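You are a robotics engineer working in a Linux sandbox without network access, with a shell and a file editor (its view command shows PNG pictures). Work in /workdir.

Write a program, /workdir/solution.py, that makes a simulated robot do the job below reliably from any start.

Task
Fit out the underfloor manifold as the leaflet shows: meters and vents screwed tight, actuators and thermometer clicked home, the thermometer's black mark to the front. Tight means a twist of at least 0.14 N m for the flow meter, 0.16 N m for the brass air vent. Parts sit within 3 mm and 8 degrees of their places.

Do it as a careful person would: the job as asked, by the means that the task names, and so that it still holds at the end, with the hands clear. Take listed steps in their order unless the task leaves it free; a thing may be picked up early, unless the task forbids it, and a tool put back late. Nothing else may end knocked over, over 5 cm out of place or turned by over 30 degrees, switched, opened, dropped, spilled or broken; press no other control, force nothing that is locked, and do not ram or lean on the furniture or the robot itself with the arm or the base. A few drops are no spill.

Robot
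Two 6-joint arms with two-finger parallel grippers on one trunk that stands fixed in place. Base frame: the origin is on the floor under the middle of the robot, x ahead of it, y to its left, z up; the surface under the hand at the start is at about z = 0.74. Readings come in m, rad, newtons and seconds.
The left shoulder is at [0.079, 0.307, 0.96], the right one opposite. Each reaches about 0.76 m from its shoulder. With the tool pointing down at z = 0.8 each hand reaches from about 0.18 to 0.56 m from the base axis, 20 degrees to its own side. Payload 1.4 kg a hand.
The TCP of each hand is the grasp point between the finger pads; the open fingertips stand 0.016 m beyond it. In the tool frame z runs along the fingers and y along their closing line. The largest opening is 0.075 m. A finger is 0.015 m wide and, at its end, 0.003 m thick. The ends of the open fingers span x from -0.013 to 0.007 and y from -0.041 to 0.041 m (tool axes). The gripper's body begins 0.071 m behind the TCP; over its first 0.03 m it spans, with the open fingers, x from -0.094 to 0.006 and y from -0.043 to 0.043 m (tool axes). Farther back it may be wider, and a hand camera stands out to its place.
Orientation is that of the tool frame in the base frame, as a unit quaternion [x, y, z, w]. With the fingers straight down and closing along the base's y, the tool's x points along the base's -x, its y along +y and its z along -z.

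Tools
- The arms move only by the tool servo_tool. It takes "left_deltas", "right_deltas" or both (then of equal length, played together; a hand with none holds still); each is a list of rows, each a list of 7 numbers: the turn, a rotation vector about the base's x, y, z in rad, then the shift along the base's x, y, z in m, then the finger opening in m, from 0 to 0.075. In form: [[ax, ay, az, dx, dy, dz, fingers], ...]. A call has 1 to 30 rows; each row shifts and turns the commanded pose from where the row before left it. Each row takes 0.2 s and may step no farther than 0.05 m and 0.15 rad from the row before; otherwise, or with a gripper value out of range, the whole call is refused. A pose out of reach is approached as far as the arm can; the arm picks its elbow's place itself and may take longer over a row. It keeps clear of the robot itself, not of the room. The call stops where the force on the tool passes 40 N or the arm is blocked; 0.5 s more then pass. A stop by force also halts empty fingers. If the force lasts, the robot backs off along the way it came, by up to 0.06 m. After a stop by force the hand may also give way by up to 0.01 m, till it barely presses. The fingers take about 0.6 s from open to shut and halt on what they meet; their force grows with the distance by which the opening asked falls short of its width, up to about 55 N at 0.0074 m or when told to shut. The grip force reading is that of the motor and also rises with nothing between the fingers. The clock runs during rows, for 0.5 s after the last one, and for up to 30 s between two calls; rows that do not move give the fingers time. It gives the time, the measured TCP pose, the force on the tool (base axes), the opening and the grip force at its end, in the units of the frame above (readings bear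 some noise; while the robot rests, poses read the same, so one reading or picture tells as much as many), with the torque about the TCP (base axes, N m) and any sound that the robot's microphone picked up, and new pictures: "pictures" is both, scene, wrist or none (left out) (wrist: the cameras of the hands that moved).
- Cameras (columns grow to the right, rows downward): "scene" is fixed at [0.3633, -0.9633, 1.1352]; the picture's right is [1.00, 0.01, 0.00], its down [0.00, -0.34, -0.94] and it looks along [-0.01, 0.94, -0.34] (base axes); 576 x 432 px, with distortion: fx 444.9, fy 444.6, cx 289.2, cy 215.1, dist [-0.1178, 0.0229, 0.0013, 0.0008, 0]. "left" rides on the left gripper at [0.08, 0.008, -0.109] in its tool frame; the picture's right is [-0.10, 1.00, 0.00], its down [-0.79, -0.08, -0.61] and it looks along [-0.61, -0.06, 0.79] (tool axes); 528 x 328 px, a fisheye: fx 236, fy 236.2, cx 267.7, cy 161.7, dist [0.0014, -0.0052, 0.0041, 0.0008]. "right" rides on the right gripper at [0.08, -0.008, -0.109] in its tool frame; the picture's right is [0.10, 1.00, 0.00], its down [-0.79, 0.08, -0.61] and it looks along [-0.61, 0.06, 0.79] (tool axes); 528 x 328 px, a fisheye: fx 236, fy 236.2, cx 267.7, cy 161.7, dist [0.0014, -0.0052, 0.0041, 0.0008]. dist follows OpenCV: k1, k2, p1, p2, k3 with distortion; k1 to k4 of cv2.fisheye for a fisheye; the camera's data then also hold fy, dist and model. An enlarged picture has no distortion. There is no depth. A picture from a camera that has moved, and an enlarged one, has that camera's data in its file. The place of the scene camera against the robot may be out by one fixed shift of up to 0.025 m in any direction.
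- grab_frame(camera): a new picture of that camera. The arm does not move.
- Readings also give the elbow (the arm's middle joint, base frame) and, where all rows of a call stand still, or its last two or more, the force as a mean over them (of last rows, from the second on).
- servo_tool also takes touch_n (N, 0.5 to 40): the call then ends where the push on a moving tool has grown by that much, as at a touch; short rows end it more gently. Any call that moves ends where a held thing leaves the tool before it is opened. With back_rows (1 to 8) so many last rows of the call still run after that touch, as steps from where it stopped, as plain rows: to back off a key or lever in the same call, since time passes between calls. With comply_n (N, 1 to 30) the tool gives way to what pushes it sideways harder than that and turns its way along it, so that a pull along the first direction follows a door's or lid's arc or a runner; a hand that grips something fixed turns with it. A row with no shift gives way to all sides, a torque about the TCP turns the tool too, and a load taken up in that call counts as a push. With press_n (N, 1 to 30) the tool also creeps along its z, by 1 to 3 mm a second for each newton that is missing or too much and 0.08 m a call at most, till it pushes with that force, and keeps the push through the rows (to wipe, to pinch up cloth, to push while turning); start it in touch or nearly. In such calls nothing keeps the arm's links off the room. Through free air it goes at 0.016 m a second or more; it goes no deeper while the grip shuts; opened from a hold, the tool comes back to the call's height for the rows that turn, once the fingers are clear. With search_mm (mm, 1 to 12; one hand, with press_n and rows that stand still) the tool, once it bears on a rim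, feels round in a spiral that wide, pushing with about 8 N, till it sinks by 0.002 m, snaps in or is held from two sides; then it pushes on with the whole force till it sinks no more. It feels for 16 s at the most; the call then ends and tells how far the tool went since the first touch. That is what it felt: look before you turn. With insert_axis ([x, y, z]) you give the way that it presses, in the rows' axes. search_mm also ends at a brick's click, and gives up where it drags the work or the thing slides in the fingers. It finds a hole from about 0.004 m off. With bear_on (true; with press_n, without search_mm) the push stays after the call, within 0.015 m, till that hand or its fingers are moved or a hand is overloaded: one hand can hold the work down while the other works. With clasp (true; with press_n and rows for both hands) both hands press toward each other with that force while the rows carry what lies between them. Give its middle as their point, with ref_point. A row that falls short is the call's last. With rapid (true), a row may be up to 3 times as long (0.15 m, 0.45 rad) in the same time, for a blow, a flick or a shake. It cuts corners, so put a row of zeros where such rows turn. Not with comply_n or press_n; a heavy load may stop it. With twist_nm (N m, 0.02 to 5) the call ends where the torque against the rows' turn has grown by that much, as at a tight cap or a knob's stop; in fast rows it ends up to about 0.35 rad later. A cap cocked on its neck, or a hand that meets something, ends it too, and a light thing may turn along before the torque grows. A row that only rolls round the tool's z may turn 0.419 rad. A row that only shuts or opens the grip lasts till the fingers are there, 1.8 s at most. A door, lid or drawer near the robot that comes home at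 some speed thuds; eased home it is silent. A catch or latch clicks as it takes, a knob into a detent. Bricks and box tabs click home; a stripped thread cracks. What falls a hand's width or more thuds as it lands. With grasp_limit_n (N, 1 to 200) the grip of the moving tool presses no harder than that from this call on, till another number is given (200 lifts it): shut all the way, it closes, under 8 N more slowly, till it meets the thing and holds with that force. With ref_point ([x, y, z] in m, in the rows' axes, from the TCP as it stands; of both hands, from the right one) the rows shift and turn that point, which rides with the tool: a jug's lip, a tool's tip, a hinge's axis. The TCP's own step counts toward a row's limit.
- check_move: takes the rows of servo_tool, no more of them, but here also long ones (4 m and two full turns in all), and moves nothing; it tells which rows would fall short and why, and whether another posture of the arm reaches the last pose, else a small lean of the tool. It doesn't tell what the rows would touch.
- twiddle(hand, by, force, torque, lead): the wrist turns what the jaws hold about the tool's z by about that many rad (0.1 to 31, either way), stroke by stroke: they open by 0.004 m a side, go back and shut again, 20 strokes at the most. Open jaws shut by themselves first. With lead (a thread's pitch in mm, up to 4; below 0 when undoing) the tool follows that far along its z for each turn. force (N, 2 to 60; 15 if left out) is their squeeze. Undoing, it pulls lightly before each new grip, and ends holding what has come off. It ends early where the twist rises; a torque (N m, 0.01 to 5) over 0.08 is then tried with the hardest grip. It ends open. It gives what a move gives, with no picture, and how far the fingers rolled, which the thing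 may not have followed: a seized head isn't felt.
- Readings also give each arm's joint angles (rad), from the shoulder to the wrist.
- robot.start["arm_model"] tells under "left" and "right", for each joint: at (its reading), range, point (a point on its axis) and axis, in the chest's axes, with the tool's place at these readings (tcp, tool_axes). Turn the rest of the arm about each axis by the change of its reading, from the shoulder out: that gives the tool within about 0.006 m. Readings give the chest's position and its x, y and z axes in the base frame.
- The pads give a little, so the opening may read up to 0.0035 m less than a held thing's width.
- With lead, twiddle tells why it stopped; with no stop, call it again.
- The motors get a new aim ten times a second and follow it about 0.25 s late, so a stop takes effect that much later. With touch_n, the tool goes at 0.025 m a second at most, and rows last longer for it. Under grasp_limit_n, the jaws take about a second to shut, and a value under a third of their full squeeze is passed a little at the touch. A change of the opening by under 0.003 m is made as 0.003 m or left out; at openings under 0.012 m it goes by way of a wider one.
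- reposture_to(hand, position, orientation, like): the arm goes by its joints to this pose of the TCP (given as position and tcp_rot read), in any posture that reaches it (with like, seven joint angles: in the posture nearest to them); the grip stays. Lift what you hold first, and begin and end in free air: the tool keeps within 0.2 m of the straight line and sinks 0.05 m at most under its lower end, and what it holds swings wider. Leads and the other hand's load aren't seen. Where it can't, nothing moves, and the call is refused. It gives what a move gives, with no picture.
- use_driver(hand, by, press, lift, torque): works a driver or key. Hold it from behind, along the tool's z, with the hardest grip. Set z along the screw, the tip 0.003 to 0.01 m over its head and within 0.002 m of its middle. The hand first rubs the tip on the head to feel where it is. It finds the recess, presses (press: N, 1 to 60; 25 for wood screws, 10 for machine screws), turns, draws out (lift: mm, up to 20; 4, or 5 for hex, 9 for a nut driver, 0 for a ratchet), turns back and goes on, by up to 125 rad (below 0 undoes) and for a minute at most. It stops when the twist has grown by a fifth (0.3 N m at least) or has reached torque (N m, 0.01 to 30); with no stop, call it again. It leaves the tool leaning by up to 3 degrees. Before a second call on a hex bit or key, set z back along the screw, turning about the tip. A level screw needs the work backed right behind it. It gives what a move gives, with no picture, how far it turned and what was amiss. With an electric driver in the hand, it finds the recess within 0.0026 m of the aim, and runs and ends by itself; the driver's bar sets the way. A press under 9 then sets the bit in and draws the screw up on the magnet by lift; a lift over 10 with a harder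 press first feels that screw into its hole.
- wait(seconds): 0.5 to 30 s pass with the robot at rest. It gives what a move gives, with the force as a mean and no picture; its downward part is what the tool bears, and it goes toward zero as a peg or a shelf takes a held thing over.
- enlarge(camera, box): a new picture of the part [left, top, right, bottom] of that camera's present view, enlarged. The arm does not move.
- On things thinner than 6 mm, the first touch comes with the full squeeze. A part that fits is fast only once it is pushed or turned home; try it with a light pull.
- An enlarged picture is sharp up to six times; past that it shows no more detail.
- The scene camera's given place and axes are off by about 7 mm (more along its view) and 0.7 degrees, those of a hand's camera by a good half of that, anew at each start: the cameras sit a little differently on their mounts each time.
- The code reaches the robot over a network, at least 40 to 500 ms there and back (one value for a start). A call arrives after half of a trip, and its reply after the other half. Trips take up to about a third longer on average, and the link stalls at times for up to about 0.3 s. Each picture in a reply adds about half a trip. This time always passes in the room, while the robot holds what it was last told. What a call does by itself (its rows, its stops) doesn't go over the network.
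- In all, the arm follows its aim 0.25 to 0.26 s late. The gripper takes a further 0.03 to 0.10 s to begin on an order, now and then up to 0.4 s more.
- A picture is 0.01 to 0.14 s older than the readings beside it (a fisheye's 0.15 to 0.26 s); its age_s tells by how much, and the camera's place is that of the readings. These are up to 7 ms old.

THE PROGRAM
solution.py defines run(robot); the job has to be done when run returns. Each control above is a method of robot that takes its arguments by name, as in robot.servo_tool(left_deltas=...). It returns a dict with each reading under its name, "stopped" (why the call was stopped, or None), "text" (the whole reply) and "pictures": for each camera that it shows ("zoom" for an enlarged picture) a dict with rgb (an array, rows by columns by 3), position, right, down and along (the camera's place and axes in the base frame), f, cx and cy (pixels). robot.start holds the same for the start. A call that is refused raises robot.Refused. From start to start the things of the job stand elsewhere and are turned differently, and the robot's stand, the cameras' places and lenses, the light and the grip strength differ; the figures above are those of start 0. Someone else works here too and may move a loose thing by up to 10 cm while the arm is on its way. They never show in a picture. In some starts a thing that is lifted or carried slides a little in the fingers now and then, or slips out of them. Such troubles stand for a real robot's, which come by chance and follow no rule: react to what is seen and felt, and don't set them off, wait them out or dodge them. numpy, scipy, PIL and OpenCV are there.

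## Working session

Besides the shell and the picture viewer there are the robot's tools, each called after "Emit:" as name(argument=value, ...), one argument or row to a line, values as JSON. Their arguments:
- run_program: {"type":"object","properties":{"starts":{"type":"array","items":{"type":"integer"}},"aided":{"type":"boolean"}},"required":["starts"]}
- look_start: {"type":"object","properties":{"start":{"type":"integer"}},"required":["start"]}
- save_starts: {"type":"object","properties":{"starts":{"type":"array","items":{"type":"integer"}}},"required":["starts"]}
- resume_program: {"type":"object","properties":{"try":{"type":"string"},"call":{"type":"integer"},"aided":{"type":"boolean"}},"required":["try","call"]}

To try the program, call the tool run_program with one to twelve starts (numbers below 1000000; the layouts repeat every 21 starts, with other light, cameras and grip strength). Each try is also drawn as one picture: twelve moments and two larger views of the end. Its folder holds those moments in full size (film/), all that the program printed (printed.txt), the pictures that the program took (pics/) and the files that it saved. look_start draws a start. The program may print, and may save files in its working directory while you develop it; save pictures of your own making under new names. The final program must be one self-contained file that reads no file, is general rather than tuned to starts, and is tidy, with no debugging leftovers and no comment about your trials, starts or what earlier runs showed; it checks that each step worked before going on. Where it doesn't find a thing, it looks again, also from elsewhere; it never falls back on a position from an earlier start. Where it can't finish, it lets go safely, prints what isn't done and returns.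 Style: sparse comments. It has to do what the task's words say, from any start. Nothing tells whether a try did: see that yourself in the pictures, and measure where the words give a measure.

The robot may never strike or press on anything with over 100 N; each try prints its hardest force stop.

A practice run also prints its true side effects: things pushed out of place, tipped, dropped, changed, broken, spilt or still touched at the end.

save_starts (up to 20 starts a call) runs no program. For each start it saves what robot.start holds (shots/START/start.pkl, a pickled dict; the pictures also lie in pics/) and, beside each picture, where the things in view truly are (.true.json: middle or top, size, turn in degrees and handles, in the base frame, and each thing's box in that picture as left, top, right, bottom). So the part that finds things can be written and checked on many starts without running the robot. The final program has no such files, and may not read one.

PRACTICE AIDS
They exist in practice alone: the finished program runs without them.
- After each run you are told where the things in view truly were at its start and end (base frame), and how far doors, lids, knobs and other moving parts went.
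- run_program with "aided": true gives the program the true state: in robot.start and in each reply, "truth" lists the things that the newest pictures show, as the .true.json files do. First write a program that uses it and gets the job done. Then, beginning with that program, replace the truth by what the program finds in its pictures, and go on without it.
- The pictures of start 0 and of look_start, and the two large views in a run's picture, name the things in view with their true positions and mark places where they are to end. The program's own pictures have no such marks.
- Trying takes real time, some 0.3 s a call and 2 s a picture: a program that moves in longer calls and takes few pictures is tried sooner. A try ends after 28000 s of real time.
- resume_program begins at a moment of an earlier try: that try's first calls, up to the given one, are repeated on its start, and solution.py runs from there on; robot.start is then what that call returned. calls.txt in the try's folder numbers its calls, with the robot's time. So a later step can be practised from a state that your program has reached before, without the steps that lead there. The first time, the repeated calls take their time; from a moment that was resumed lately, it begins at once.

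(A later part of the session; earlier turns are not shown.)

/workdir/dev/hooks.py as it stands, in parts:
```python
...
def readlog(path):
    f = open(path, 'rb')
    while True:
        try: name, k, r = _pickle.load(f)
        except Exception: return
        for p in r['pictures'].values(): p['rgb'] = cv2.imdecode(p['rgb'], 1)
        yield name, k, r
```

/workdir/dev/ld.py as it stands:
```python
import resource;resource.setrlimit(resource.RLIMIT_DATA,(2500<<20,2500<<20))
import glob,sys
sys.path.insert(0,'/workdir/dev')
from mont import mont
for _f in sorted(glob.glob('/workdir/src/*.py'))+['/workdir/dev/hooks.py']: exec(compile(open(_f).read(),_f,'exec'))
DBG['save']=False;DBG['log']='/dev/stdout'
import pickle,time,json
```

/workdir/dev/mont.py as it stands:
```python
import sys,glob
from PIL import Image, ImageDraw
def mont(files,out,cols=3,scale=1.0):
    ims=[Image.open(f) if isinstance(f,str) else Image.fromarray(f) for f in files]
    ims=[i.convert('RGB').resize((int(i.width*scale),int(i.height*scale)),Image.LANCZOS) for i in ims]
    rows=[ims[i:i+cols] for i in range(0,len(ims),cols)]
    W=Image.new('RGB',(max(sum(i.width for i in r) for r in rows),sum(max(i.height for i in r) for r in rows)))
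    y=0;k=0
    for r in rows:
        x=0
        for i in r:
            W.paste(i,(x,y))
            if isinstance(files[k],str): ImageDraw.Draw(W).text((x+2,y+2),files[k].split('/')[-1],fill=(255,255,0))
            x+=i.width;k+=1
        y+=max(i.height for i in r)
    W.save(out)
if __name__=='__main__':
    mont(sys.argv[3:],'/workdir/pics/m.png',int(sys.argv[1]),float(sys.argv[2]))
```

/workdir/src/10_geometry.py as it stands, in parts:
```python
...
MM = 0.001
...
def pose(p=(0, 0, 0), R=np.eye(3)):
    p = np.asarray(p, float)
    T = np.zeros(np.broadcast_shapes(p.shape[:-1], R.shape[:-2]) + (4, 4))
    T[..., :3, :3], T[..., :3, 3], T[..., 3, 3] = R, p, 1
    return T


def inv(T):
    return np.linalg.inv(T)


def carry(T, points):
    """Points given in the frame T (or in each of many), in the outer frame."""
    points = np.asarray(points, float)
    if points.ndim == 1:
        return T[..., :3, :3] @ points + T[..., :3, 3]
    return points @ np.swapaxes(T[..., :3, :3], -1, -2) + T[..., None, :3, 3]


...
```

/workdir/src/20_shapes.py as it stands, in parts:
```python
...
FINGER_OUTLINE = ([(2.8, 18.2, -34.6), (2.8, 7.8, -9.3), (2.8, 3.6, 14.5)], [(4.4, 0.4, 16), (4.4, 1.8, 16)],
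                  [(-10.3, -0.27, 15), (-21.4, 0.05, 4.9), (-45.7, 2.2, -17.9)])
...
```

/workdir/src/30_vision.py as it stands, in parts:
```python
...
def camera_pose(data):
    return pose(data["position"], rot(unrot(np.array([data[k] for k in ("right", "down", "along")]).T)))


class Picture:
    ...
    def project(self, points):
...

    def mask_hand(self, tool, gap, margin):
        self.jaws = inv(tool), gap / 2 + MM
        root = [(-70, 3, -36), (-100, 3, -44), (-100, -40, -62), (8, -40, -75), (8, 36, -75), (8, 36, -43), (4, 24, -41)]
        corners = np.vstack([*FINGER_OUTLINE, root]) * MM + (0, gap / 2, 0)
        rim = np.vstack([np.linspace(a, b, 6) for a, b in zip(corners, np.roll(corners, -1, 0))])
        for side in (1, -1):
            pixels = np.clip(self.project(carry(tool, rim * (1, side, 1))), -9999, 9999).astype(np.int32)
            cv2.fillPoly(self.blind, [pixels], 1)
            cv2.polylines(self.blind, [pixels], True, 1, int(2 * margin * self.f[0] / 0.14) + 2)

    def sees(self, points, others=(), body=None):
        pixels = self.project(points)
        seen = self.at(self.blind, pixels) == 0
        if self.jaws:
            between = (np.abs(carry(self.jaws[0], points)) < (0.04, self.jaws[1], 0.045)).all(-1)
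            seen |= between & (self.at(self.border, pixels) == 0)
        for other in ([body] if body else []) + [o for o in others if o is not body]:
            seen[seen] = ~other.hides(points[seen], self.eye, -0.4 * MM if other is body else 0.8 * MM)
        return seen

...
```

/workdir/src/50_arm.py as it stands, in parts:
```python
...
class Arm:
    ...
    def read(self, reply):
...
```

Emit:
run_program(
  starts=[0,1,4,6,7,8,9,10,13,15,17,18],
  aided=true,
)

```text
start 0: the program ran to its end; ended at 37 s after 41 calls; force stops 0; side effects: none; picture: runs/009_start0/film.png
truly, at the start (base frame, m): underfloor manifold middle [0.518, -0.005, 0.8], turned -91.0 degrees; red locking collar middle [0.36, 0.054, 0.749], turned -32.0 degrees; red locking collar middle [0.674, -0.023, 0.749], turned -51.0 degrees; red locking collar middle [0.355, -0.237, 0.749], turned 21.0 degrees; red locking collar middle [0.33, -0.387, 0.749], turned -42.0 degrees; grey adapter ring middle [0.283, -0.278, 0.747], turned 73.0 degrees; grey adapter ring middle [0.493, -0.352, 0.747], turned 143.0 degrees; grey adapter ring middle [0.365, -0.17, 0.747], turned 162.0 degrees; grey adapter ring middle [0.41, -0.475, 0.747], turned 49.0 degrees; flow meter middle [0.426, 0.425, 0.787], turned -85.0 degrees; flow meter middle [0.486, 0.43, 0.787], turned -85.0 degrees; flow meter middle [0.431, 0.371, 0.787], turned -85.0 degrees; flow meter middle [0.491, 0.376, 0.787], turned -85.0 degrees; brass air vent middle [0.441, 0.313, 0.784], turned -85.0 degrees; brass air vent middle [0.51, 0.319, 0.784], turned -85.0 degrees; dial thermometer middle [0.569, 0.402, 0.761], turned -85.0 degrees
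truly, at the end (base frame, m): underfloor manifold middle [0.518, -0.005, 0.8], turned -91.0 degrees; red locking collar middle [0.36, 0.054, 0.749], turned -32.0 degrees; red locking collar middle [0.674, -0.023, 0.749], turned -51.0 degrees; red locking collar middle [0.355, -0.237, 0.749], turned 21.0 degrees; red locking collar middle [0.33, -0.387, 0.749], turned -42.0 degrees; grey adapter ring middle [0.283, -0.278, 0.747], turned 73.0 degrees; grey adapter ring middle [0.493, -0.352, 0.747], turned 143.0 degrees; grey adapter ring middle [0.365, -0.17, 0.747], turned 162.0 degrees; grey adapter ring middle [0.41, -0.475, 0.747], turned 49.0 degrees; flow meter middle [0.426, 0.425, 0.787], turned -85.0 degrees; flow meter middle [0.486, 0.43, 0.787], turned -85.0 degrees; flow meter middle [0.431, 0.371, 0.787], turned -85.0 degrees; flow meter middle [0.491, 0.376, 0.787], turned -85.0 degrees; brass air vent middle [0.441, 0.313, 0.784], turned -85.0 degrees; brass air vent middle [0.51, 0.319, 0.784], turned -85.0 degrees; dial thermometer middle [0.569, 0.402, 0.761], turned -85.0 degrees

start 1: the program ran to its end; ended at 40 s after 42 calls; force stops 0; side effects: none; picture: runs/009_start1/film.png
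truly, at the start (base frame, m): underfloor manifold middle [0.541, 0.026, 0.8], turned -92.0 degrees; red locking collar middle [0.349, 0.094, 0.749], turned -87.0 degrees; red locking collar middle [0.384, 0.001, 0.749], turned -7.0 degrees; red locking collar middle [0.327, -0.051, 0.749], turned -128.0 degrees; red locking collar middle [0.355, 0.15, 0.749], turned 30.0 degrees; grey adapter ring middle [0.47, -0.397, 0.747], turned 145.0 degrees; grey adapter ring middle [0.403, -0.138, 0.747], turned 179.0 degrees; grey adapter ring middle [0.607, -0.403, 0.747], turned -89.0 degrees; grey adapter ring middle [0.413, -0.236, 0.747], turned 73.0 degrees; flow meter middle [0.401, 0.444, 0.787], turned -74.0 degrees; flow meter middle [0.459, 0.461, 0.787], turned -74.0 degrees; flow meter middle [0.417, 0.391, 0.787], turned -74.0 degrees; flow meter middle [0.474, 0.408, 0.787], turned -74.0 degrees; brass air vent middle [0.438, 0.337, 0.784], turned -74.0 degrees; brass air vent middle [0.505, 0.356, 0.784], turned -74.0 degrees; dial thermometer middle [0.545, 0.45, 0.761], turned -74.0 degrees
truly, at the end (base frame, m): underfloor manifold middle [0.541, 0.026, 0.8], turned -92.0 degrees; red locking collar middle [0.349, 0.094, 0.749], turned -87.0 degrees; red locking collar middle [0.384, 0.001, 0.749], turned -7.0 degrees; red locking collar middle [0.327, -0.051, 0.749], turned -128.0 degrees; red locking collar middle [0.355, 0.15, 0.749], turned 30.0 degrees; grey adapter ring middle [0.47, -0.397, 0.747], turned 145.0 degrees; grey adapter ring middle [0.403, -0.138, 0.747], turned 179.0 degrees; grey adapter ring middle [0.607, -0.403, 0.747], turned -89.0 degrees; grey adapter ring middle [0.413, -0.236, 0.747], turned 73.0 degrees; flow meter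 middle [0.401, 0.444, 0.787], turned -74.0 degrees; flow meter middle [0.459, 0.461, 0.787], turned -74.0 degrees; flow meter middle [0.417, 0.391, 0.787], turned -74.0 degrees; flow meter middle [0.474, 0.408, 0.787], turned -74.0 degrees; brass air vent middle [0.438, 0.337, 0.784], turned -74.0 degrees; brass air vent middle [0.505, 0.356, 0.784], turned -74.0 degrees; dial thermometer middle [0.545, 0.45, 0.761], turned -74.0 degrees

start 4: the program ran to its end; ended at 52 s after 41 calls; force stops 0; side effects: none; picture: runs/009_start4/film.png
truly, at the start (base frame, m): underfloor manifold middle [0.502, 0.047, 0.8], turned -107.0 degrees; red locking collar middle [0.296, -0.041, 0.749], turned 143.0 degrees; red locking collar middle [0.304, 0.227, 0.749], turned -140.0 degrees; red locking collar middle [0.297, 0.105, 0.749], turned -174.0 degrees; red locking collar middle [0.439, -0.31, 0.749], turned 94.0 degrees; grey adapter ring middle [0.293, -0.112, 0.747], turned 65.0 degrees; grey adapter ring middle [0.283, 0.024, 0.747], turned -63.0 degrees; grey adapter ring middle [0.306, -0.364, 0.747], turned -78.0 degrees; grey adapter ring middle [0.455, -0.413, 0.747], turned 12.0 degrees; flow meter middle [0.396, 0.471, 0.787], turned -87.0 degrees; flow meter middle [0.456, 0.474, 0.787], turned -87.0 degrees; flow meter middle [0.399, 0.416, 0.787], turned -87.0 degrees; flow meter middle [0.459, 0.419, 0.787], turned -87.0 degrees; brass air vent middle [0.407, 0.358, 0.784], turned -87.0 degrees; brass air vent middle [0.476, 0.362, 0.784], turned -87.0 degrees; dial thermometer middle [0.538, 0.443, 0.761], turned -87.0 degrees
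truly, at the end (base frame, m): underfloor manifold middle [0.502, 0.047, 0.8], turned -107.0 degrees; red locking collar middle [0.296, -0.041, 0.749], turned 143.0 degrees; red locking collar middle [0.304, 0.227, 0.749], turned -140.0 degrees; red locking collar middle [0.297, 0.105, 0.749], turned -174.0 degrees; red locking collar middle [0.439, -0.31, 0.749], turned 94.0 degrees; grey adapter ring middle [0.293, -0.112, 0.747], turned 65.0 degrees; grey adapter ring middle [0.283, 0.024, 0.747], turned -63.0 degrees; grey adapter ring middle [0.306, -0.364, 0.747], turned -78.0 degrees; grey adapter ring middle [0.455, -0.413, 0.747], turned 12.0 degrees; flow meter middle [0.396, 0.471, 0.787], turned -87.0 degrees; flow meter middle [0.456, 0.474, 0.787], turned -87.0 degrees; flow meter middle [0.399, 0.416, 0.787], turned -87.0 degrees; flow meter middle [0.459, 0.419, 0.787], turned -87.0 degrees; brass air vent middle [0.407, 0.358, 0.784], turned -87.0 degrees; brass air vent middle [0.476, 0.362, 0.784], turned -87.0 degrees; dial thermometer middle [0.538, 0.443, 0.761], turned -87.0 degrees

start 6: the program ran to its end; ended at 51 s after 42 calls; force stops 0; side effects: none; picture: runs/009_start6/film.png
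truly, at the start (base frame, m): underfloor manifold middle [0.455, 0.118, 0.8], turned -91.0 degrees; red locking collar middle [0.267, 0.138, 0.749], turned -32.0 degrees; red locking collar middle [0.591, 0.139, 0.749], turned 144.0 degrees; red locking collar middle [0.249, -0.053, 0.749], turned -68.0 degrees; red locking collar middle [0.3, -0.109, 0.749], turned 95.0 degrees; grey adapter ring middle [0.224, 0.052, 0.747], turned -116.0 degrees; grey adapter ring middle [0.294, -0.17, 0.747], turned 125.0 degrees; grey adapter ring middle [0.656, -0.353, 0.747], turned -72.0 degrees; flow meter middle [0.342, 0.518, 0.787], turned -77.0 degrees; flow meter middle [0.4, 0.531, 0.787], turned -77.0 degrees; flow meter middle [0.354, 0.464, 0.787], turned -77.0 degrees; flow meter middle [0.412, 0.477, 0.787], turned -77.0 degrees; brass air vent middle [0.371, 0.408, 0.784], turned -77.0 degrees; brass air vent middle [0.44, 0.424, 0.784], turned -77.0 degrees; dial thermometer middle [0.486, 0.514, 0.761], turned -77.0 degrees; white actuator middle [0.443, -0.154, 0.765], turned -96.0 degrees
truly, at the end (base frame, m): underfloor manifold middle [0.455, 0.118, 0.8], turned -91.0 degrees; red locking collar middle [0.267, 0.138, 0.749], turned -32.0 degrees; red locking collar middle [0.591, 0.139, 0.749], turned 144.0 degrees; red locking collar middle [0.249, -0.053, 0.749], turned -68.0 degrees; red locking collar middle [0.3, -0.109, 0.749], turned 95.0 degrees; grey adapter ring middle [0.224, 0.052, 0.747], turned -116.0 degrees; grey adapter ring middle [0.294, -0.17, 0.747], turned 125.0 degrees; grey adapter ring middle [0.61, 0.068, 0.747], turned -163.0 degrees; grey adapter ring middle [0.656, -0.353, 0.747], turned -72.0 degrees; flow meter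 middle [0.342, 0.518, 0.787], turned -77.0 degrees; flow meter middle [0.4, 0.531, 0.787], turned -77.0 degrees; flow meter middle [0.354, 0.464, 0.787], turned -77.0 degrees; flow meter middle [0.412, 0.477, 0.787], turned -77.0 degrees; brass air vent middle [0.371, 0.408, 0.784], turned -77.0 degrees; brass air vent middle [0.44, 0.424, 0.784], turned -77.0 degrees; dial thermometer middle [0.486, 0.514, 0.761], turned -77.0 degrees

start 7: the program ran to its end; ended at 47 s after 42 calls; force stops 0; side effects: none; picture: runs/009_start7/film.png
truly, at the start (base frame, m): underfloor manifold middle [0.562, 0.028, 0.8], turned -90.0 degrees; red locking collar middle [0.384, 0.217, 0.749], turned 53.0 degrees; red locking collar middle [0.713, 0.058, 0.749], turned 179.0 degrees; red locking collar middle [0.325, -0.166, 0.749], turned 3.0 degrees; red locking collar middle [0.339, 0.088, 0.749], turned -142.0 degrees; grey adapter ring middle [0.463, -0.401, 0.747], turned -27.0 degrees; grey adapter ring middle [0.552, -0.384, 0.747], turned 35.0 degrees; grey adapter ring middle [0.373, -0.065, 0.747], turned -131.0 degrees; grey adapter ring middle [0.443, -0.324, 0.747], turned 98.0 degrees; flow meter middle [0.433, 0.401, 0.787], turned -61.0 degrees; flow meter middle [0.485, 0.43, 0.787], turned -61.0 degrees; flow meter middle [0.46, 0.353, 0.787], turned -61.0 degrees; flow meter middle [0.512, 0.382, 0.787], turned -61.0 degrees; brass air vent middle [0.493, 0.305, 0.784], turned -61.0 degrees; brass air vent middle [0.554, 0.339, 0.784], turned -61.0 degrees; dial thermometer middle [0.572, 0.439, 0.761], turned -61.0 degrees
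truly, at the end (base frame, m): underfloor manifold middle [0.562, 0.028, 0.8], turned -90.0 degrees; red locking collar middle [0.384, 0.217, 0.749], turned 53.0 degrees; red locking collar middle [0.713, 0.058, 0.749], turned 179.0 degrees; red locking collar middle [0.325, -0.166, 0.749], turned 3.0 degrees; red locking collar middle [0.339, 0.088, 0.749], turned -142.0 degrees; grey adapter ring middle [0.463, -0.401, 0.747], turned -27.0 degrees; grey adapter ring middle [0.552, -0.384, 0.747], turned 35.0 degrees; grey adapter ring middle [0.373, -0.065, 0.747], turned -131.0 degrees; grey adapter ring middle [0.443, -0.324, 0.747], turned 98.0 degrees; flow meter middle [0.433, 0.401, 0.787], turned -61.0 degrees; flow meter middle [0.485, 0.43, 0.787], turned -61.0 degrees; flow meter middle [0.46, 0.353, 0.787], turned -61.0 degrees; flow meter middle [0.512, 0.382, 0.787], turned -61.0 degrees; brass air vent middle [0.493, 0.305, 0.784], turned -61.0 degrees; brass air vent middle [0.554, 0.339, 0.784], turned -61.0 degrees; dial thermometer middle [0.572, 0.439, 0.761], turned -61.0 degrees

start 8: the program ran to its end; ended at 39 s after 42 calls; force stops 0; side effects: none; picture: runs/009_start8/film.png
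truly, at the start (base frame, m): underfloor manifold middle [0.549, 0.058, 0.8], turned -96.0 degrees; red locking collar middle [0.309, -0.099, 0.749], turned -92.0 degrees; red locking collar middle [0.312, 0.075, 0.749], turned -153.0 degrees; red locking collar middle [0.382, -0.368, 0.749], turned 180.0 degrees; red locking collar middle [0.498, -0.2, 0.749], turned -162.0 degrees; grey adapter ring middle [0.358, -0.316, 0.747], turned -97.0 degrees; grey adapter ring middle [0.618, -0.38, 0.747], turned -57.0 degrees; grey adapter ring middle [0.667, -0.277, 0.747], turned 37.0 degrees; grey adapter ring middle [0.474, -0.354, 0.747], turned -24.0 degrees; flow meter middle [0.444, 0.443, 0.787], turned -81.0 degrees; flow meter middle [0.503, 0.452, 0.787], turned -81.0 degrees; flow meter middle [0.453, 0.389, 0.787], turned -81.0 degrees; flow meter middle [0.512, 0.398, 0.787], turned -81.0 degrees; brass air vent middle [0.467, 0.332, 0.784], turned -81.0 degrees; brass air vent middle [0.536, 0.343, 0.784], turned -81.0 degrees; dial thermometer middle [0.588, 0.43, 0.761], turned -81.0 degrees
truly, at the end (base frame, m): underfloor manifold middle [0.549, 0.058, 0.8], turned -96.0 degrees; red locking collar middle [0.309, -0.099, 0.749], turned -92.0 degrees; red locking collar middle [0.312, 0.075, 0.749], turned -153.0 degrees; red locking collar middle [0.382, -0.368, 0.749], turned 180.0 degrees; red locking collar middle [0.498, -0.2, 0.749], turned -162.0 degrees; grey adapter ring middle [0.358, -0.316, 0.747], turned -97.0 degrees; grey adapter ring middle [0.618, -0.38, 0.747], turned -57.0 degrees; grey adapter ring middle [0.667, -0.277, 0.747], turned 37.0 degrees; grey adapter ring middle [0.474, -0.354, 0.747], turned -24.0 degrees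; flow meter middle [0.444, 0.443, 0.787], turned -81.0 degrees; flow meter middle [0.503, 0.452, 0.787], turned -81.0 degrees; flow meter middle [0.453, 0.389, 0.787], turned -81.0 degrees; flow meter middle [0.512, 0.398, 0.787], turned -81.0 degrees; brass air vent middle [0.467, 0.332, 0.784], turned -81.0 degrees; brass air vent middle [0.536, 0.343, 0.784], turned -81.0 degrees; dial thermometer middle [0.588, 0.43, 0.761], turned -81.0 degrees

start 9: the program ran to its end; ended at 59 s after 38 calls; force stops 0; side effects: none; picture: runs/009_start9/film.png
truly, at the start (base frame, m): underfloor manifold middle [0.61, 0.0, 0.8], turned -90.0 degrees; red locking collar middle [0.454, 0.098, 0.749], turned 74.0 degrees; red locking collar middle [0.749, -0.115, 0.749], turned 69.0 degrees; red locking collar middle [0.407, 0.289, 0.749], turned 87.0 degrees; red locking collar middle [0.395, -0.19, 0.749], turned -135.0 degrees; grey adapter ring middle [0.408, -0.059, 0.747], turned 29.0 degrees; grey adapter ring middle [0.496, -0.369, 0.747], turned -180.0 degrees; grey adapter ring middle [0.463, -0.161, 0.747], turned -24.0 degrees; grey adapter ring middle [0.424, -0.259, 0.747], turned 93.0 degrees; flow meter middle [0.49, 0.375, 0.787], turned -82.0 degrees; flow meter middle [0.55, 0.383, 0.787], turned -82.0 degrees; flow meter middle [0.498, 0.32, 0.787], turned -82.0 degrees; flow meter middle [0.557, 0.329, 0.787], turned -82.0 degrees; brass air vent middle [0.511, 0.264, 0.784], turned -82.0 degrees; brass air vent middle [0.58, 0.273, 0.784], turned -82.0 degrees; dial thermometer middle [0.634, 0.36, 0.761], turned -82.0 degrees
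truly, at the end (base frame, m): underfloor manifold middle [0.61, 0.0, 0.8], turned -90.0 degrees; red locking collar middle [0.454, 0.098, 0.749], turned 74.0 degrees; red locking collar middle [0.749, -0.115, 0.749], turned 69.0 degrees; red locking collar middle [0.407, 0.289, 0.749], turned 87.0 degrees; red locking collar middle [0.395, -0.19, 0.749], turned -135.0 degrees; grey adapter ring middle [0.408, -0.059, 0.747], turned 29.0 degrees; grey adapter ring middle [0.496, -0.369, 0.747], turned -180.0 degrees; grey adapter ring middle [0.463, -0.161, 0.747], turned -24.0 degrees; grey adapter ring middle [0.424, -0.259, 0.747], turned 93.0 degrees; flow meter middle [0.49, 0.375, 0.787], turned -82.0 degrees; flow meter middle [0.55, 0.383, 0.787], turned -82.0 degrees; flow meter middle [0.498, 0.32, 0.787], turned -82.0 degrees; flow meter middle [0.557, 0.329, 0.787], turned -82.0 degrees; brass air vent middle [0.511, 0.264, 0.784], turned -82.0 degrees; brass air vent middle [0.58, 0.273, 0.784], turned -82.0 degrees; dial thermometer middle [0.634, 0.36, 0.761], turned -82.0 degrees

start 10: the program ran to its end; ended at 47 s after 40 calls; force stops 0; side effects: none; picture: runs/009_start10/film.png
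truly, at the start (base frame, m): underfloor manifold middle [0.484, -0.044, 0.8], turned -77.0 degrees; red locking collar middle [0.303, 0.16, 0.749], turned -121.0 degrees; red locking collar middle [0.298, 0.009, 0.749], turned 110.0 degrees; red locking collar middle [0.306, -0.246, 0.749], turned 115.0 degrees; red locking collar middle [0.358, -0.536, 0.749], turned 41.0 degrees; grey adapter ring middle [0.476, -0.434, 0.747], turned 51.0 degrees; grey adapter ring middle [0.54, -0.564, 0.747], turned 7.0 degrees; grey adapter ring middle [0.377, -0.407, 0.747], turned 152.0 degrees; grey adapter ring middle [0.305, -0.155, 0.747], turned -98.0 degrees; flow meter middle [0.403, 0.375, 0.787], turned -85.0 degrees; flow meter middle [0.462, 0.381, 0.787], turned -85.0 degrees; flow meter middle [0.408, 0.321, 0.787], turned -85.0 degrees; flow meter middle [0.467, 0.326, 0.787], turned -85.0 degrees; brass air vent middle [0.418, 0.263, 0.784], turned -85.0 degrees; brass air vent middle [0.488, 0.27, 0.784], turned -85.0 degrees; dial thermometer middle [0.545, 0.354, 0.761], turned -85.0 degrees
truly, at the end (base frame, m): underfloor manifold middle [0.484, -0.044, 0.8], turned -77.0 degrees; red locking collar middle [0.303, 0.16, 0.749], turned -121.0 degrees; red locking collar middle [0.298, 0.009, 0.749], turned 110.0 degrees; red locking collar middle [0.306, -0.246, 0.749], turned 115.0 degrees; red locking collar middle [0.358, -0.536, 0.749], turned 41.0 degrees; grey adapter ring middle [0.476, -0.434, 0.747], turned 51.0 degrees; grey adapter ring middle [0.54, -0.564, 0.747], turned 7.0 degrees; grey adapter ring middle [0.377, -0.407, 0.747], turned 152.0 degrees; grey adapter ring middle [0.305, -0.155, 0.747], turned -98.0 degrees; flow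 meter middle [0.403, 0.375, 0.787], turned -85.0 degrees; flow meter middle [0.462, 0.381, 0.787], turned -85.0 degrees; flow meter middle [0.408, 0.321, 0.787], turned -85.0 degrees; flow meter middle [0.467, 0.326, 0.787], turned -85.0 degrees; brass air vent middle [0.418, 0.263, 0.784], turned -85.0 degrees; brass air vent middle [0.488, 0.27, 0.784], turned -85.0 degrees; dial thermometer middle [0.545, 0.354, 0.761], turned -85.0 degrees

start 13: the program ran to its end; ended at 39 s after 41 calls; force stops 0; side effects: none; picture: runs/009_start13/film.png
truly, at the start (base frame, m): underfloor manifold middle [0.517, 0.009, 0.8], turned -93.0 degrees; red locking collar middle [0.302, 0.227, 0.749], turned 78.0 degrees; red locking collar middle [0.655, -0.101, 0.749], turned 103.0 degrees; red locking collar middle [0.303, -0.082, 0.749], turned -73.0 degrees; red locking collar middle [0.363, -0.13, 0.749], turned 15.0 degrees; grey adapter ring middle [0.31, -0.277, 0.747], turned 152.0 degrees; grey adapter ring middle [0.334, -0.337, 0.747], turned 15.0 degrees; grey adapter ring middle [0.372, -0.004, 0.747], turned -124.0 degrees; grey adapter ring middle [0.421, -0.449, 0.747], turned 71.0 degrees; flow meter middle [0.419, 0.394, 0.787], turned -84.0 degrees; flow meter middle [0.479, 0.4, 0.787], turned -84.0 degrees; flow meter middle [0.425, 0.339, 0.787], turned -84.0 degrees; flow meter middle [0.485, 0.345, 0.787], turned -84.0 degrees; brass air vent middle [0.436, 0.282, 0.784], turned -84.0 degrees; brass air vent middle [0.506, 0.289, 0.784], turned -84.0 degrees; dial thermometer middle [0.562, 0.373, 0.761], turned -84.0 degrees
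truly, at the end (base frame, m): underfloor manifold middle [0.517, 0.009, 0.8], turned -93.0 degrees; red locking collar middle [0.302, 0.227, 0.749], turned 78.0 degrees; red locking collar middle [0.655, -0.101, 0.749], turned 103.0 degrees; red locking collar middle [0.303, -0.082, 0.749], turned -73.0 degrees; red locking collar middle [0.363, -0.13, 0.749], turned 15.0 degrees; grey adapter ring middle [0.31, -0.277, 0.747], turned 152.0 degrees; grey adapter ring middle [0.334, -0.337, 0.747], turned 15.0 degrees; grey adapter ring middle [0.372, -0.004, 0.747], turned -124.0 degrees; grey adapter ring middle [0.421, -0.449, 0.747], turned 71.0 degrees; flow meter middle [0.419, 0.394, 0.787], turned -84.0 degrees; flow meter middle [0.479, 0.4, 0.787], turned -84.0 degrees; flow meter middle [0.425, 0.339, 0.787], turned -84.0 degrees; flow meter middle [0.485, 0.345, 0.787], turned -84.0 degrees; brass air vent middle [0.436, 0.282, 0.784], turned -84.0 degrees; brass air vent middle [0.506, 0.289, 0.784], turned -84.0 degrees; dial thermometer middle [0.562, 0.373, 0.761], turned -84.0 degrees

start 15: the program ran to its end; ended at 38 s after 42 calls; force stops 0; side effects: none; picture: runs/009_start15/film.png
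truly, at the start (base frame, m): underfloor manifold middle [0.515, 0.02, 0.8], turned -89.0 degrees; red locking collar middle [0.324, 0.137, 0.749], turned -119.0 degrees; red locking collar middle [0.318, -0.13, 0.749], turned 162.0 degrees; red locking collar middle [0.287, 0.016, 0.749], turned 170.0 degrees; red locking collar middle [0.354, -0.302, 0.749], turned 7.0 degrees; grey adapter ring middle [0.378, -0.452, 0.747], turned -88.0 degrees; grey adapter ring middle [0.355, -0.199, 0.747], turned -47.0 degrees; grey adapter ring middle [0.558, -0.457, 0.747], turned 149.0 degrees; grey adapter ring middle [0.304, -0.38, 0.747], turned 105.0 degrees; flow meter middle [0.372, 0.41, 0.787], turned -83.0 degrees; flow meter middle [0.432, 0.417, 0.787], turned -83.0 degrees; flow meter middle [0.379, 0.355, 0.787], turned -83.0 degrees; flow meter middle [0.439, 0.363, 0.787], turned -83.0 degrees; brass air vent middle [0.392, 0.298, 0.784], turned -83.0 degrees; brass air vent middle [0.461, 0.307, 0.784], turned -83.0 degrees; dial thermometer middle [0.516, 0.393, 0.761], turned -83.0 degrees
truly, at the end (base frame, m): underfloor manifold middle [0.515, 0.02, 0.8], turned -89.0 degrees; red locking collar middle [0.324, 0.137, 0.749], turned -119.0 degrees; red locking collar middle [0.318, -0.13, 0.749], turned 162.0 degrees; red locking collar middle [0.287, 0.016, 0.749], turned 170.0 degrees; red locking collar middle [0.354, -0.302, 0.749], turned 7.0 degrees; grey adapter ring middle [0.378, -0.452, 0.747], turned -88.0 degrees; grey adapter ring middle [0.355, -0.199, 0.747], turned -47.0 degrees; grey adapter ring middle [0.558, -0.457, 0.747], turned 149.0 degrees; grey adapter ring middle [0.304, -0.38, 0.747], turned 105.0 degrees; flow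 meter middle [0.372, 0.41, 0.787], turned -83.0 degrees; flow meter middle [0.432, 0.417, 0.787], turned -83.0 degrees; flow meter middle [0.379, 0.355, 0.787], turned -83.0 degrees; flow meter middle [0.439, 0.363, 0.787], turned -83.0 degrees; brass air vent middle [0.392, 0.298, 0.784], turned -83.0 degrees; brass air vent middle [0.461, 0.307, 0.784], turned -83.0 degrees; dial thermometer middle [0.516, 0.393, 0.761], turned -83.0 degrees

start 17: the program ran to its end; ended at 36 s after 44 calls; force stops 0; side effects: none; picture: runs/009_start17/film.png
truly, at the start (base frame, m): underfloor manifold middle [0.502, 0.016, 0.8], turned -89.0 degrees; red locking collar middle [0.336, 0.086, 0.749], turned 155.0 degrees; red locking collar middle [0.296, 0.202, 0.749], turned -176.0 degrees; red locking collar middle [0.324, -0.197, 0.749], turned -142.0 degrees; grey adapter ring middle [0.323, -0.078, 0.747], turned -55.0 degrees; grey adapter ring middle [0.353, -0.309, 0.747], turned -18.0 degrees; grey adapter ring middle [0.29, -0.282, 0.747], turned 146.0 degrees; grey adapter ring middle [0.353, -0.394, 0.747], turned -40.0 degrees; flow meter middle [0.354, 0.391, 0.787], turned -73.0 degrees; flow meter middle [0.412, 0.409, 0.787], turned -73.0 degrees; flow meter middle [0.371, 0.338, 0.787], turned -73.0 degrees; flow meter middle [0.428, 0.356, 0.787], turned -73.0 degrees; brass air vent middle [0.393, 0.284, 0.784], turned -73.0 degrees; brass air vent middle [0.46, 0.305, 0.784], turned -73.0 degrees; dial thermometer middle [0.498, 0.399, 0.761], turned -73.0 degrees; white actuator middle [0.509, -0.276, 0.759], turned 77.0 degrees
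truly, at the end (base frame, m): underfloor manifold middle [0.502, 0.016, 0.8], turned -89.0 degrees; red locking collar middle [0.675, 0.073, 0.749], turned -3.0 degrees; red locking collar middle [0.336, 0.086, 0.749], turned 155.0 degrees; red locking collar middle [0.296, 0.202, 0.749], turned -176.0 degrees; red locking collar middle [0.324, -0.197, 0.749], turned -142.0 degrees; grey adapter ring middle [0.323, -0.078, 0.747], turned -55.0 degrees; grey adapter ring middle [0.353, -0.309, 0.747], turned -18.0 degrees; grey adapter ring middle [0.29, -0.282, 0.747], turned 146.0 degrees; grey adapter ring middle [0.353, -0.394, 0.747], turned -40.0 degrees; flow meter middle [0.354, 0.391, 0.787], turned -73.0 degrees; flow meter middle [0.412, 0.409, 0.787], turned -73.0 degrees; flow meter middle [0.371, 0.338, 0.787], turned -73.0 degrees; flow meter middle [0.428, 0.356, 0.787], turned -73.0 degrees; brass air vent middle [0.393, 0.284, 0.784], turned -73.0 degrees; dial thermometer middle [0.498, 0.399, 0.761], turned -73.0 degrees; white actuator middle [0.509, -0.276, 0.759], turned 77.0 degrees

start 18: the program ran to its end; ended at 41 s after 42 calls; force stops 0; side effects: none; picture: runs/009_start18/film.png
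truly, at the start (base frame, m): underfloor manifold middle [0.417, 0.025, 0.8], turned -87.0 degrees; red locking collar middle [0.275, 0.329, 0.749], turned 1.0 degrees; red locking collar middle [0.608, 0.078, 0.749], turned -140.0 degrees; red locking collar middle [0.247, 0.053, 0.749], turned 49.0 degrees; red locking collar middle [0.266, 0.124, 0.749], turned -98.0 degrees; grey adapter ring middle [0.564, -0.395, 0.747], turned 42.0 degrees; grey adapter ring middle [0.718, -0.191, 0.747], turned -68.0 degrees; grey adapter ring middle [0.249, -0.193, 0.747], turned -119.0 degrees; grey adapter ring middle [0.643, -0.181, 0.747], turned -166.0 degrees; flow meter middle [0.344, 0.449, 0.787], turned -70.0 degrees; flow meter middle [0.401, 0.47, 0.787], turned -70.0 degrees; flow meter middle [0.363, 0.398, 0.787], turned -70.0 degrees; flow meter middle [0.42, 0.418, 0.787], turned -70.0 degrees; brass air vent middle [0.388, 0.345, 0.784], turned -70.0 degrees; brass air vent middle [0.454, 0.369, 0.784], turned -70.0 degrees; dial thermometer middle [0.488, 0.464, 0.761], turned -70.0 degrees
truly, at the end (base frame, m): underfloor manifold middle [0.417, 0.025, 0.8], turned -87.0 degrees; red locking collar middle [0.275, 0.329, 0.749], turned 1.0 degrees; red locking collar middle [0.608, 0.078, 0.749], turned -140.0 degrees; red locking collar middle [0.247, 0.053, 0.749], turned 49.0 degrees; red locking collar middle [0.266, 0.124, 0.749], turned -98.0 degrees; grey adapter ring middle [0.564, -0.395, 0.747], turned 42.0 degrees; grey adapter ring middle [0.718, -0.191, 0.747], turned -68.0 degrees; grey adapter ring middle [0.249, -0.193, 0.747], turned -119.0 degrees; grey adapter ring middle [0.643, -0.181, 0.747], turned -166.0 degrees; flow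 meter middle [0.344, 0.449, 0.787], turned -70.0 degrees; flow meter middle [0.401, 0.47, 0.787], turned -70.0 degrees; flow meter middle [0.363, 0.398, 0.787], turned -70.0 degrees; flow meter middle [0.42, 0.418, 0.787], turned -70.0 degrees; brass air vent middle [0.388, 0.345, 0.784], turned -70.0 degrees; brass air vent middle [0.454, 0.369, 0.784], turned -70.0 degrees; dial thermometer middle [0.488, 0.464, 0.761], turned -70.0 degrees
```

```bash
cd /workdir; paste - - < /tmp/ps.txt | awk '{printf "%s ",$2}'; echo; tail -qn1 runs/009_*/dev.txt | tr '\n' ';'; grep -l Traceback runs/009_*/dev.txt; grep -h '!' runs/009_*/dev.txt | cut -c1-200 | head -5; cut -c1-150 runs/009_start9/dev.txt; grep -h 'fit#.*manifold' runs/009_*/dev.txt | awk '{print $4}' | sort | head -8 | tr '\n' ' '; python3 dev/mont.py 3 1.0 $(for i in 2 3 4 5 7 8 9 10; do printf "runs/009_start9/dbg/%04d.jpg " $i; done)
```

```text
2 2 2 9 9 12 12 12 13 12 12 12 12 10 7 2 
[41] real time 63 cpu 8 mem 177;[42] real time 62 cpu 8 mem 173;[40] real time 65 cpu 8 mem 176;[41] real time 60 cpu 8 mem 174;[42] real time 62 cpu 8 mem 176;[44] real time 62 cpu 8 mem 176;[42] real time 68 cpu 8 mem 170;[41] real time 66 cpu 8 mem 174;[42] real time 71 cpu 8 mem 177;[42] real time 67 cpu 8 mem 170;[42] real time 63 cpu 8 mem 176;[38] real time 73 cpu 7 mem 175;[4]    fit#1 fingertips s=0.83 n=184 u=4 d=[4.6, 1.3, -7.6] [0.1, -0.0, 0.1]
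[5]    fit#2 manifold s=0.38 n=133 u=0 d=[3.2, 5.4, 5.0] [1.8, 0.5, -1.2]
[5] right False [278.7, -322.3, 990.6] [-5.8, -1.7, 102.8, 78.2, -0.3, 0.5] 16
[14]    fit#3 manifold s=0.58 n=289 u=2 d=[17.6, 5.2, 20.3] [2.2, -2.2, -2.2]
[14] right True [427.3, -219.4, 985.8] [12.8, 18.8, 77.8, 66.9, 0.1, 0.3] 16
[17]    fit#4 manifold s=0.30 n=19 u=0 d=[-0.4, -0.4, -0.4] [-0.0, 0.1, 0.0]
[17] right False [517.1, -344.9, 990.1] [-1.6, 29.4, 62.8, 65.1, -22.3, 51.5] 16
[19]    fit#5 manifold s=0.52 n=205 u=8 d=[3.2, 13.3, 15.5] [1.3, -0.8, 0.7]
[19] right False [248.5, -185.4, 989.1] [31.9, -15.7, 113.8, 69.0, -11.2, 52.0] 16
[24]    fit#6 fingertips s=0.77 n=178 u=0 d=[1.6, 1.7, 0.1] [-0.1, -0.0, 0.0]
[25]    fit#7 manifold s=0.56 n=157 u=0 d=[10.9, 11.4, 2.7] [1.4, -1.3, 0.2]
[25] left True [276.4, 320.6, 986.7] [6.3, -1.8, 103.0, 77.4, 0.0, -0.4] 16
[32]    fit#8 manifold s=0.56 n=294 u=2 d=[-2.2, -7.3, -0.7] [-0.6, 0.1, 0.6]
[32] left True [430.2, 219.8, 992.8] [-12.9, 18.3, 77.5, 66.4, 0.5, -0.8] 16
[35]    fit#9 manifold s=0.00 n=0 u=0 d=[0.0, 0.0, 0.0] [0.0, 0.0, 0.0]
[35] left False [518.9, 345.7, 991.4] [0.4, 30.6, 61.5, 65.9, 24.9, -51.9] 16
[38]    fit#10 manifold s=0.48 n=242 u=1 d=[2.3, -2.3, 7.8] [-0.2, -0.6, -0.1]
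[38] left False [273.8, 254.1, 989.8] [-13.7, -31.0, 126.0, 52.6, 2.0, -2.4] 16
[38] real time 73 cpu 7 mem 175
s=0.00 s=0.00 s=0.00 s=0.00 s=0.00 s=0.30 s=0.30 s=0.38 
```

View /workdir/pics/m.png

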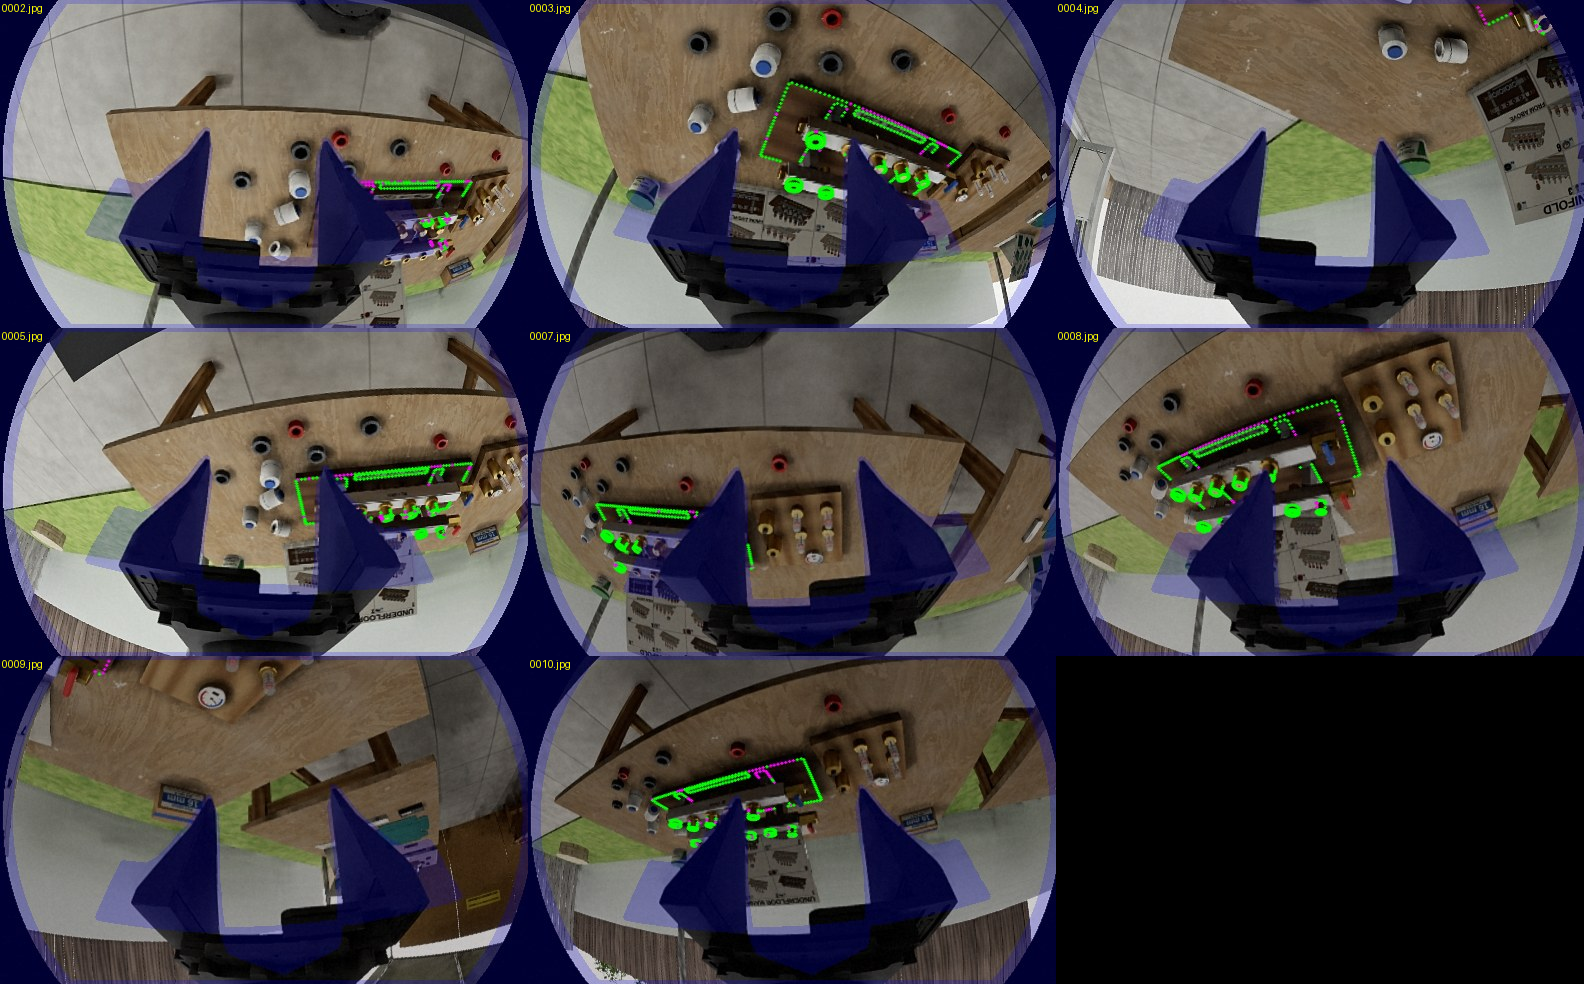

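```bash
cd /workdir && cat > /tmp/a.py <<'E'
exec(open('/workdir/dev/ld.py').read())
got={}
for run_ in ('008_start18','006_start8','009_start9'):
  for n,k,r in readlog('runs/%s/log.pkl'%run_):
    if n=='note': continue
    if 'left_finger_gap' in r and n in('servo_tool','start'): gap=r['left_finger_gap']*1.043
    if n=='start':
        a=r['left_joint angles'];T=pose(r['left_position'],Rotation.from_quat(r['left_tcp_rot']).as_matrix());mount=inv(T)@camera_pose(r['pictures']['left'])
    if 'left' in r['pictures']: got[round(gap*100)]=(r['pictures']['left'],gap,mount)
print(got.keys());pickle.dump(got,open('/tmp/gaps.pkl','wb'))
E
timeout 500 python3 /tmp/a.py; ls runs/00[2-5]*/pics | grep -E 'left|right' | grep png | wc -l
```

```text
dict_keys([8])
24
```

```bash
cd /workdir && python3 - <<'E'
p='src/30_vision.py';s=open(p).read()
a=s.index("    def mask_hand");b=s.index("    def sees")
s=s[:a]+'''    def mask_hand(self, tool, gap, margin):
        self.jaws = inv(tool), gap / 2 + MM
        finger = np.vstack([*FINGER_OUTLINE, (-70, 3, -36), (-100, 3, -44), (-60, 30, -62), (4, 28, -58), (4, 26, -46)])
        finger = finger * MM + (0, gap / 2, 0)
        palm = np.array([(-100, 90, -42), (-100, -90, -42), (0, -75, -70), (20, -60, -125), (20, 60, -125), (0, 75, -70)]) * MM
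        for corners in (finger, finger * (1, -1, 1), palm):
            rim = np.vstack([np.linspace(a, b, 6) for a, b in zip(corners, np.roll(corners, -1, 0))])
            pixels = np.clip(self.project(carry(tool, rim)), -9999, 9999).astype(np.int32)
            cv2.fillPoly(self.blind, [pixels], 1)
            cv2.polylines(self.blind, [pixels], True, 1, int(2 * margin * self.f[0] / 0.14) + 2)

'''+s[b:]
open(p,'w').write(s)
E
cat > dev/ds.py <<'E'
# dataset helper: yields (tag, picture data, note) from a survey log
def dataset(run_):
    last=None
    for n,k,r in readlog(run_+'/log.pkl'):
        if n=='note': yield k,last[0],r,last[1]
        elif n in('grab_frame','enlarge'): last=(r['pictures']['zoom' if n=='enlarge' else k['camera']],r.get('truth'))
E
cat > /tmp/a.py <<'E'
exec(open('/workdir/dev/ld.py').read());exec(open('/workdir/dev/ds.py').read())
ims=[];zs=[]
for run_ in ('009_start9','009_start4','009_start17'):
  for tag,d,nt,tr in dataset('runs/'+run_):
    if tag=='wide' and len(ims)<2:
        p=Picture(d,nt['camera']);p.mask_hand(nt['tool'],nt['gap'],MM);im=p.rgb.copy();im[p.blind>0]=im[p.blind>0]*.8+(0,0,50);ims.append(cv2.resize(im,None,fx=1.5,fy=1.5))
    if tag=='zoom': zs.append(cv2.resize(d['rgb'],(158,158),interpolation=cv2.INTER_AREA))
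zs=zs[:50]
rows=[np.hstack(ims)[:,:1580]]+[np.hstack(zs[i:i+10]) for i in range(0,len(zs)-9,10)]
cv2.imwrite('pics/m.png',np.vstack(rows)[...,::-1])
E
timeout 500 python3 /tmp/a.py
```

```text
(no output)
```

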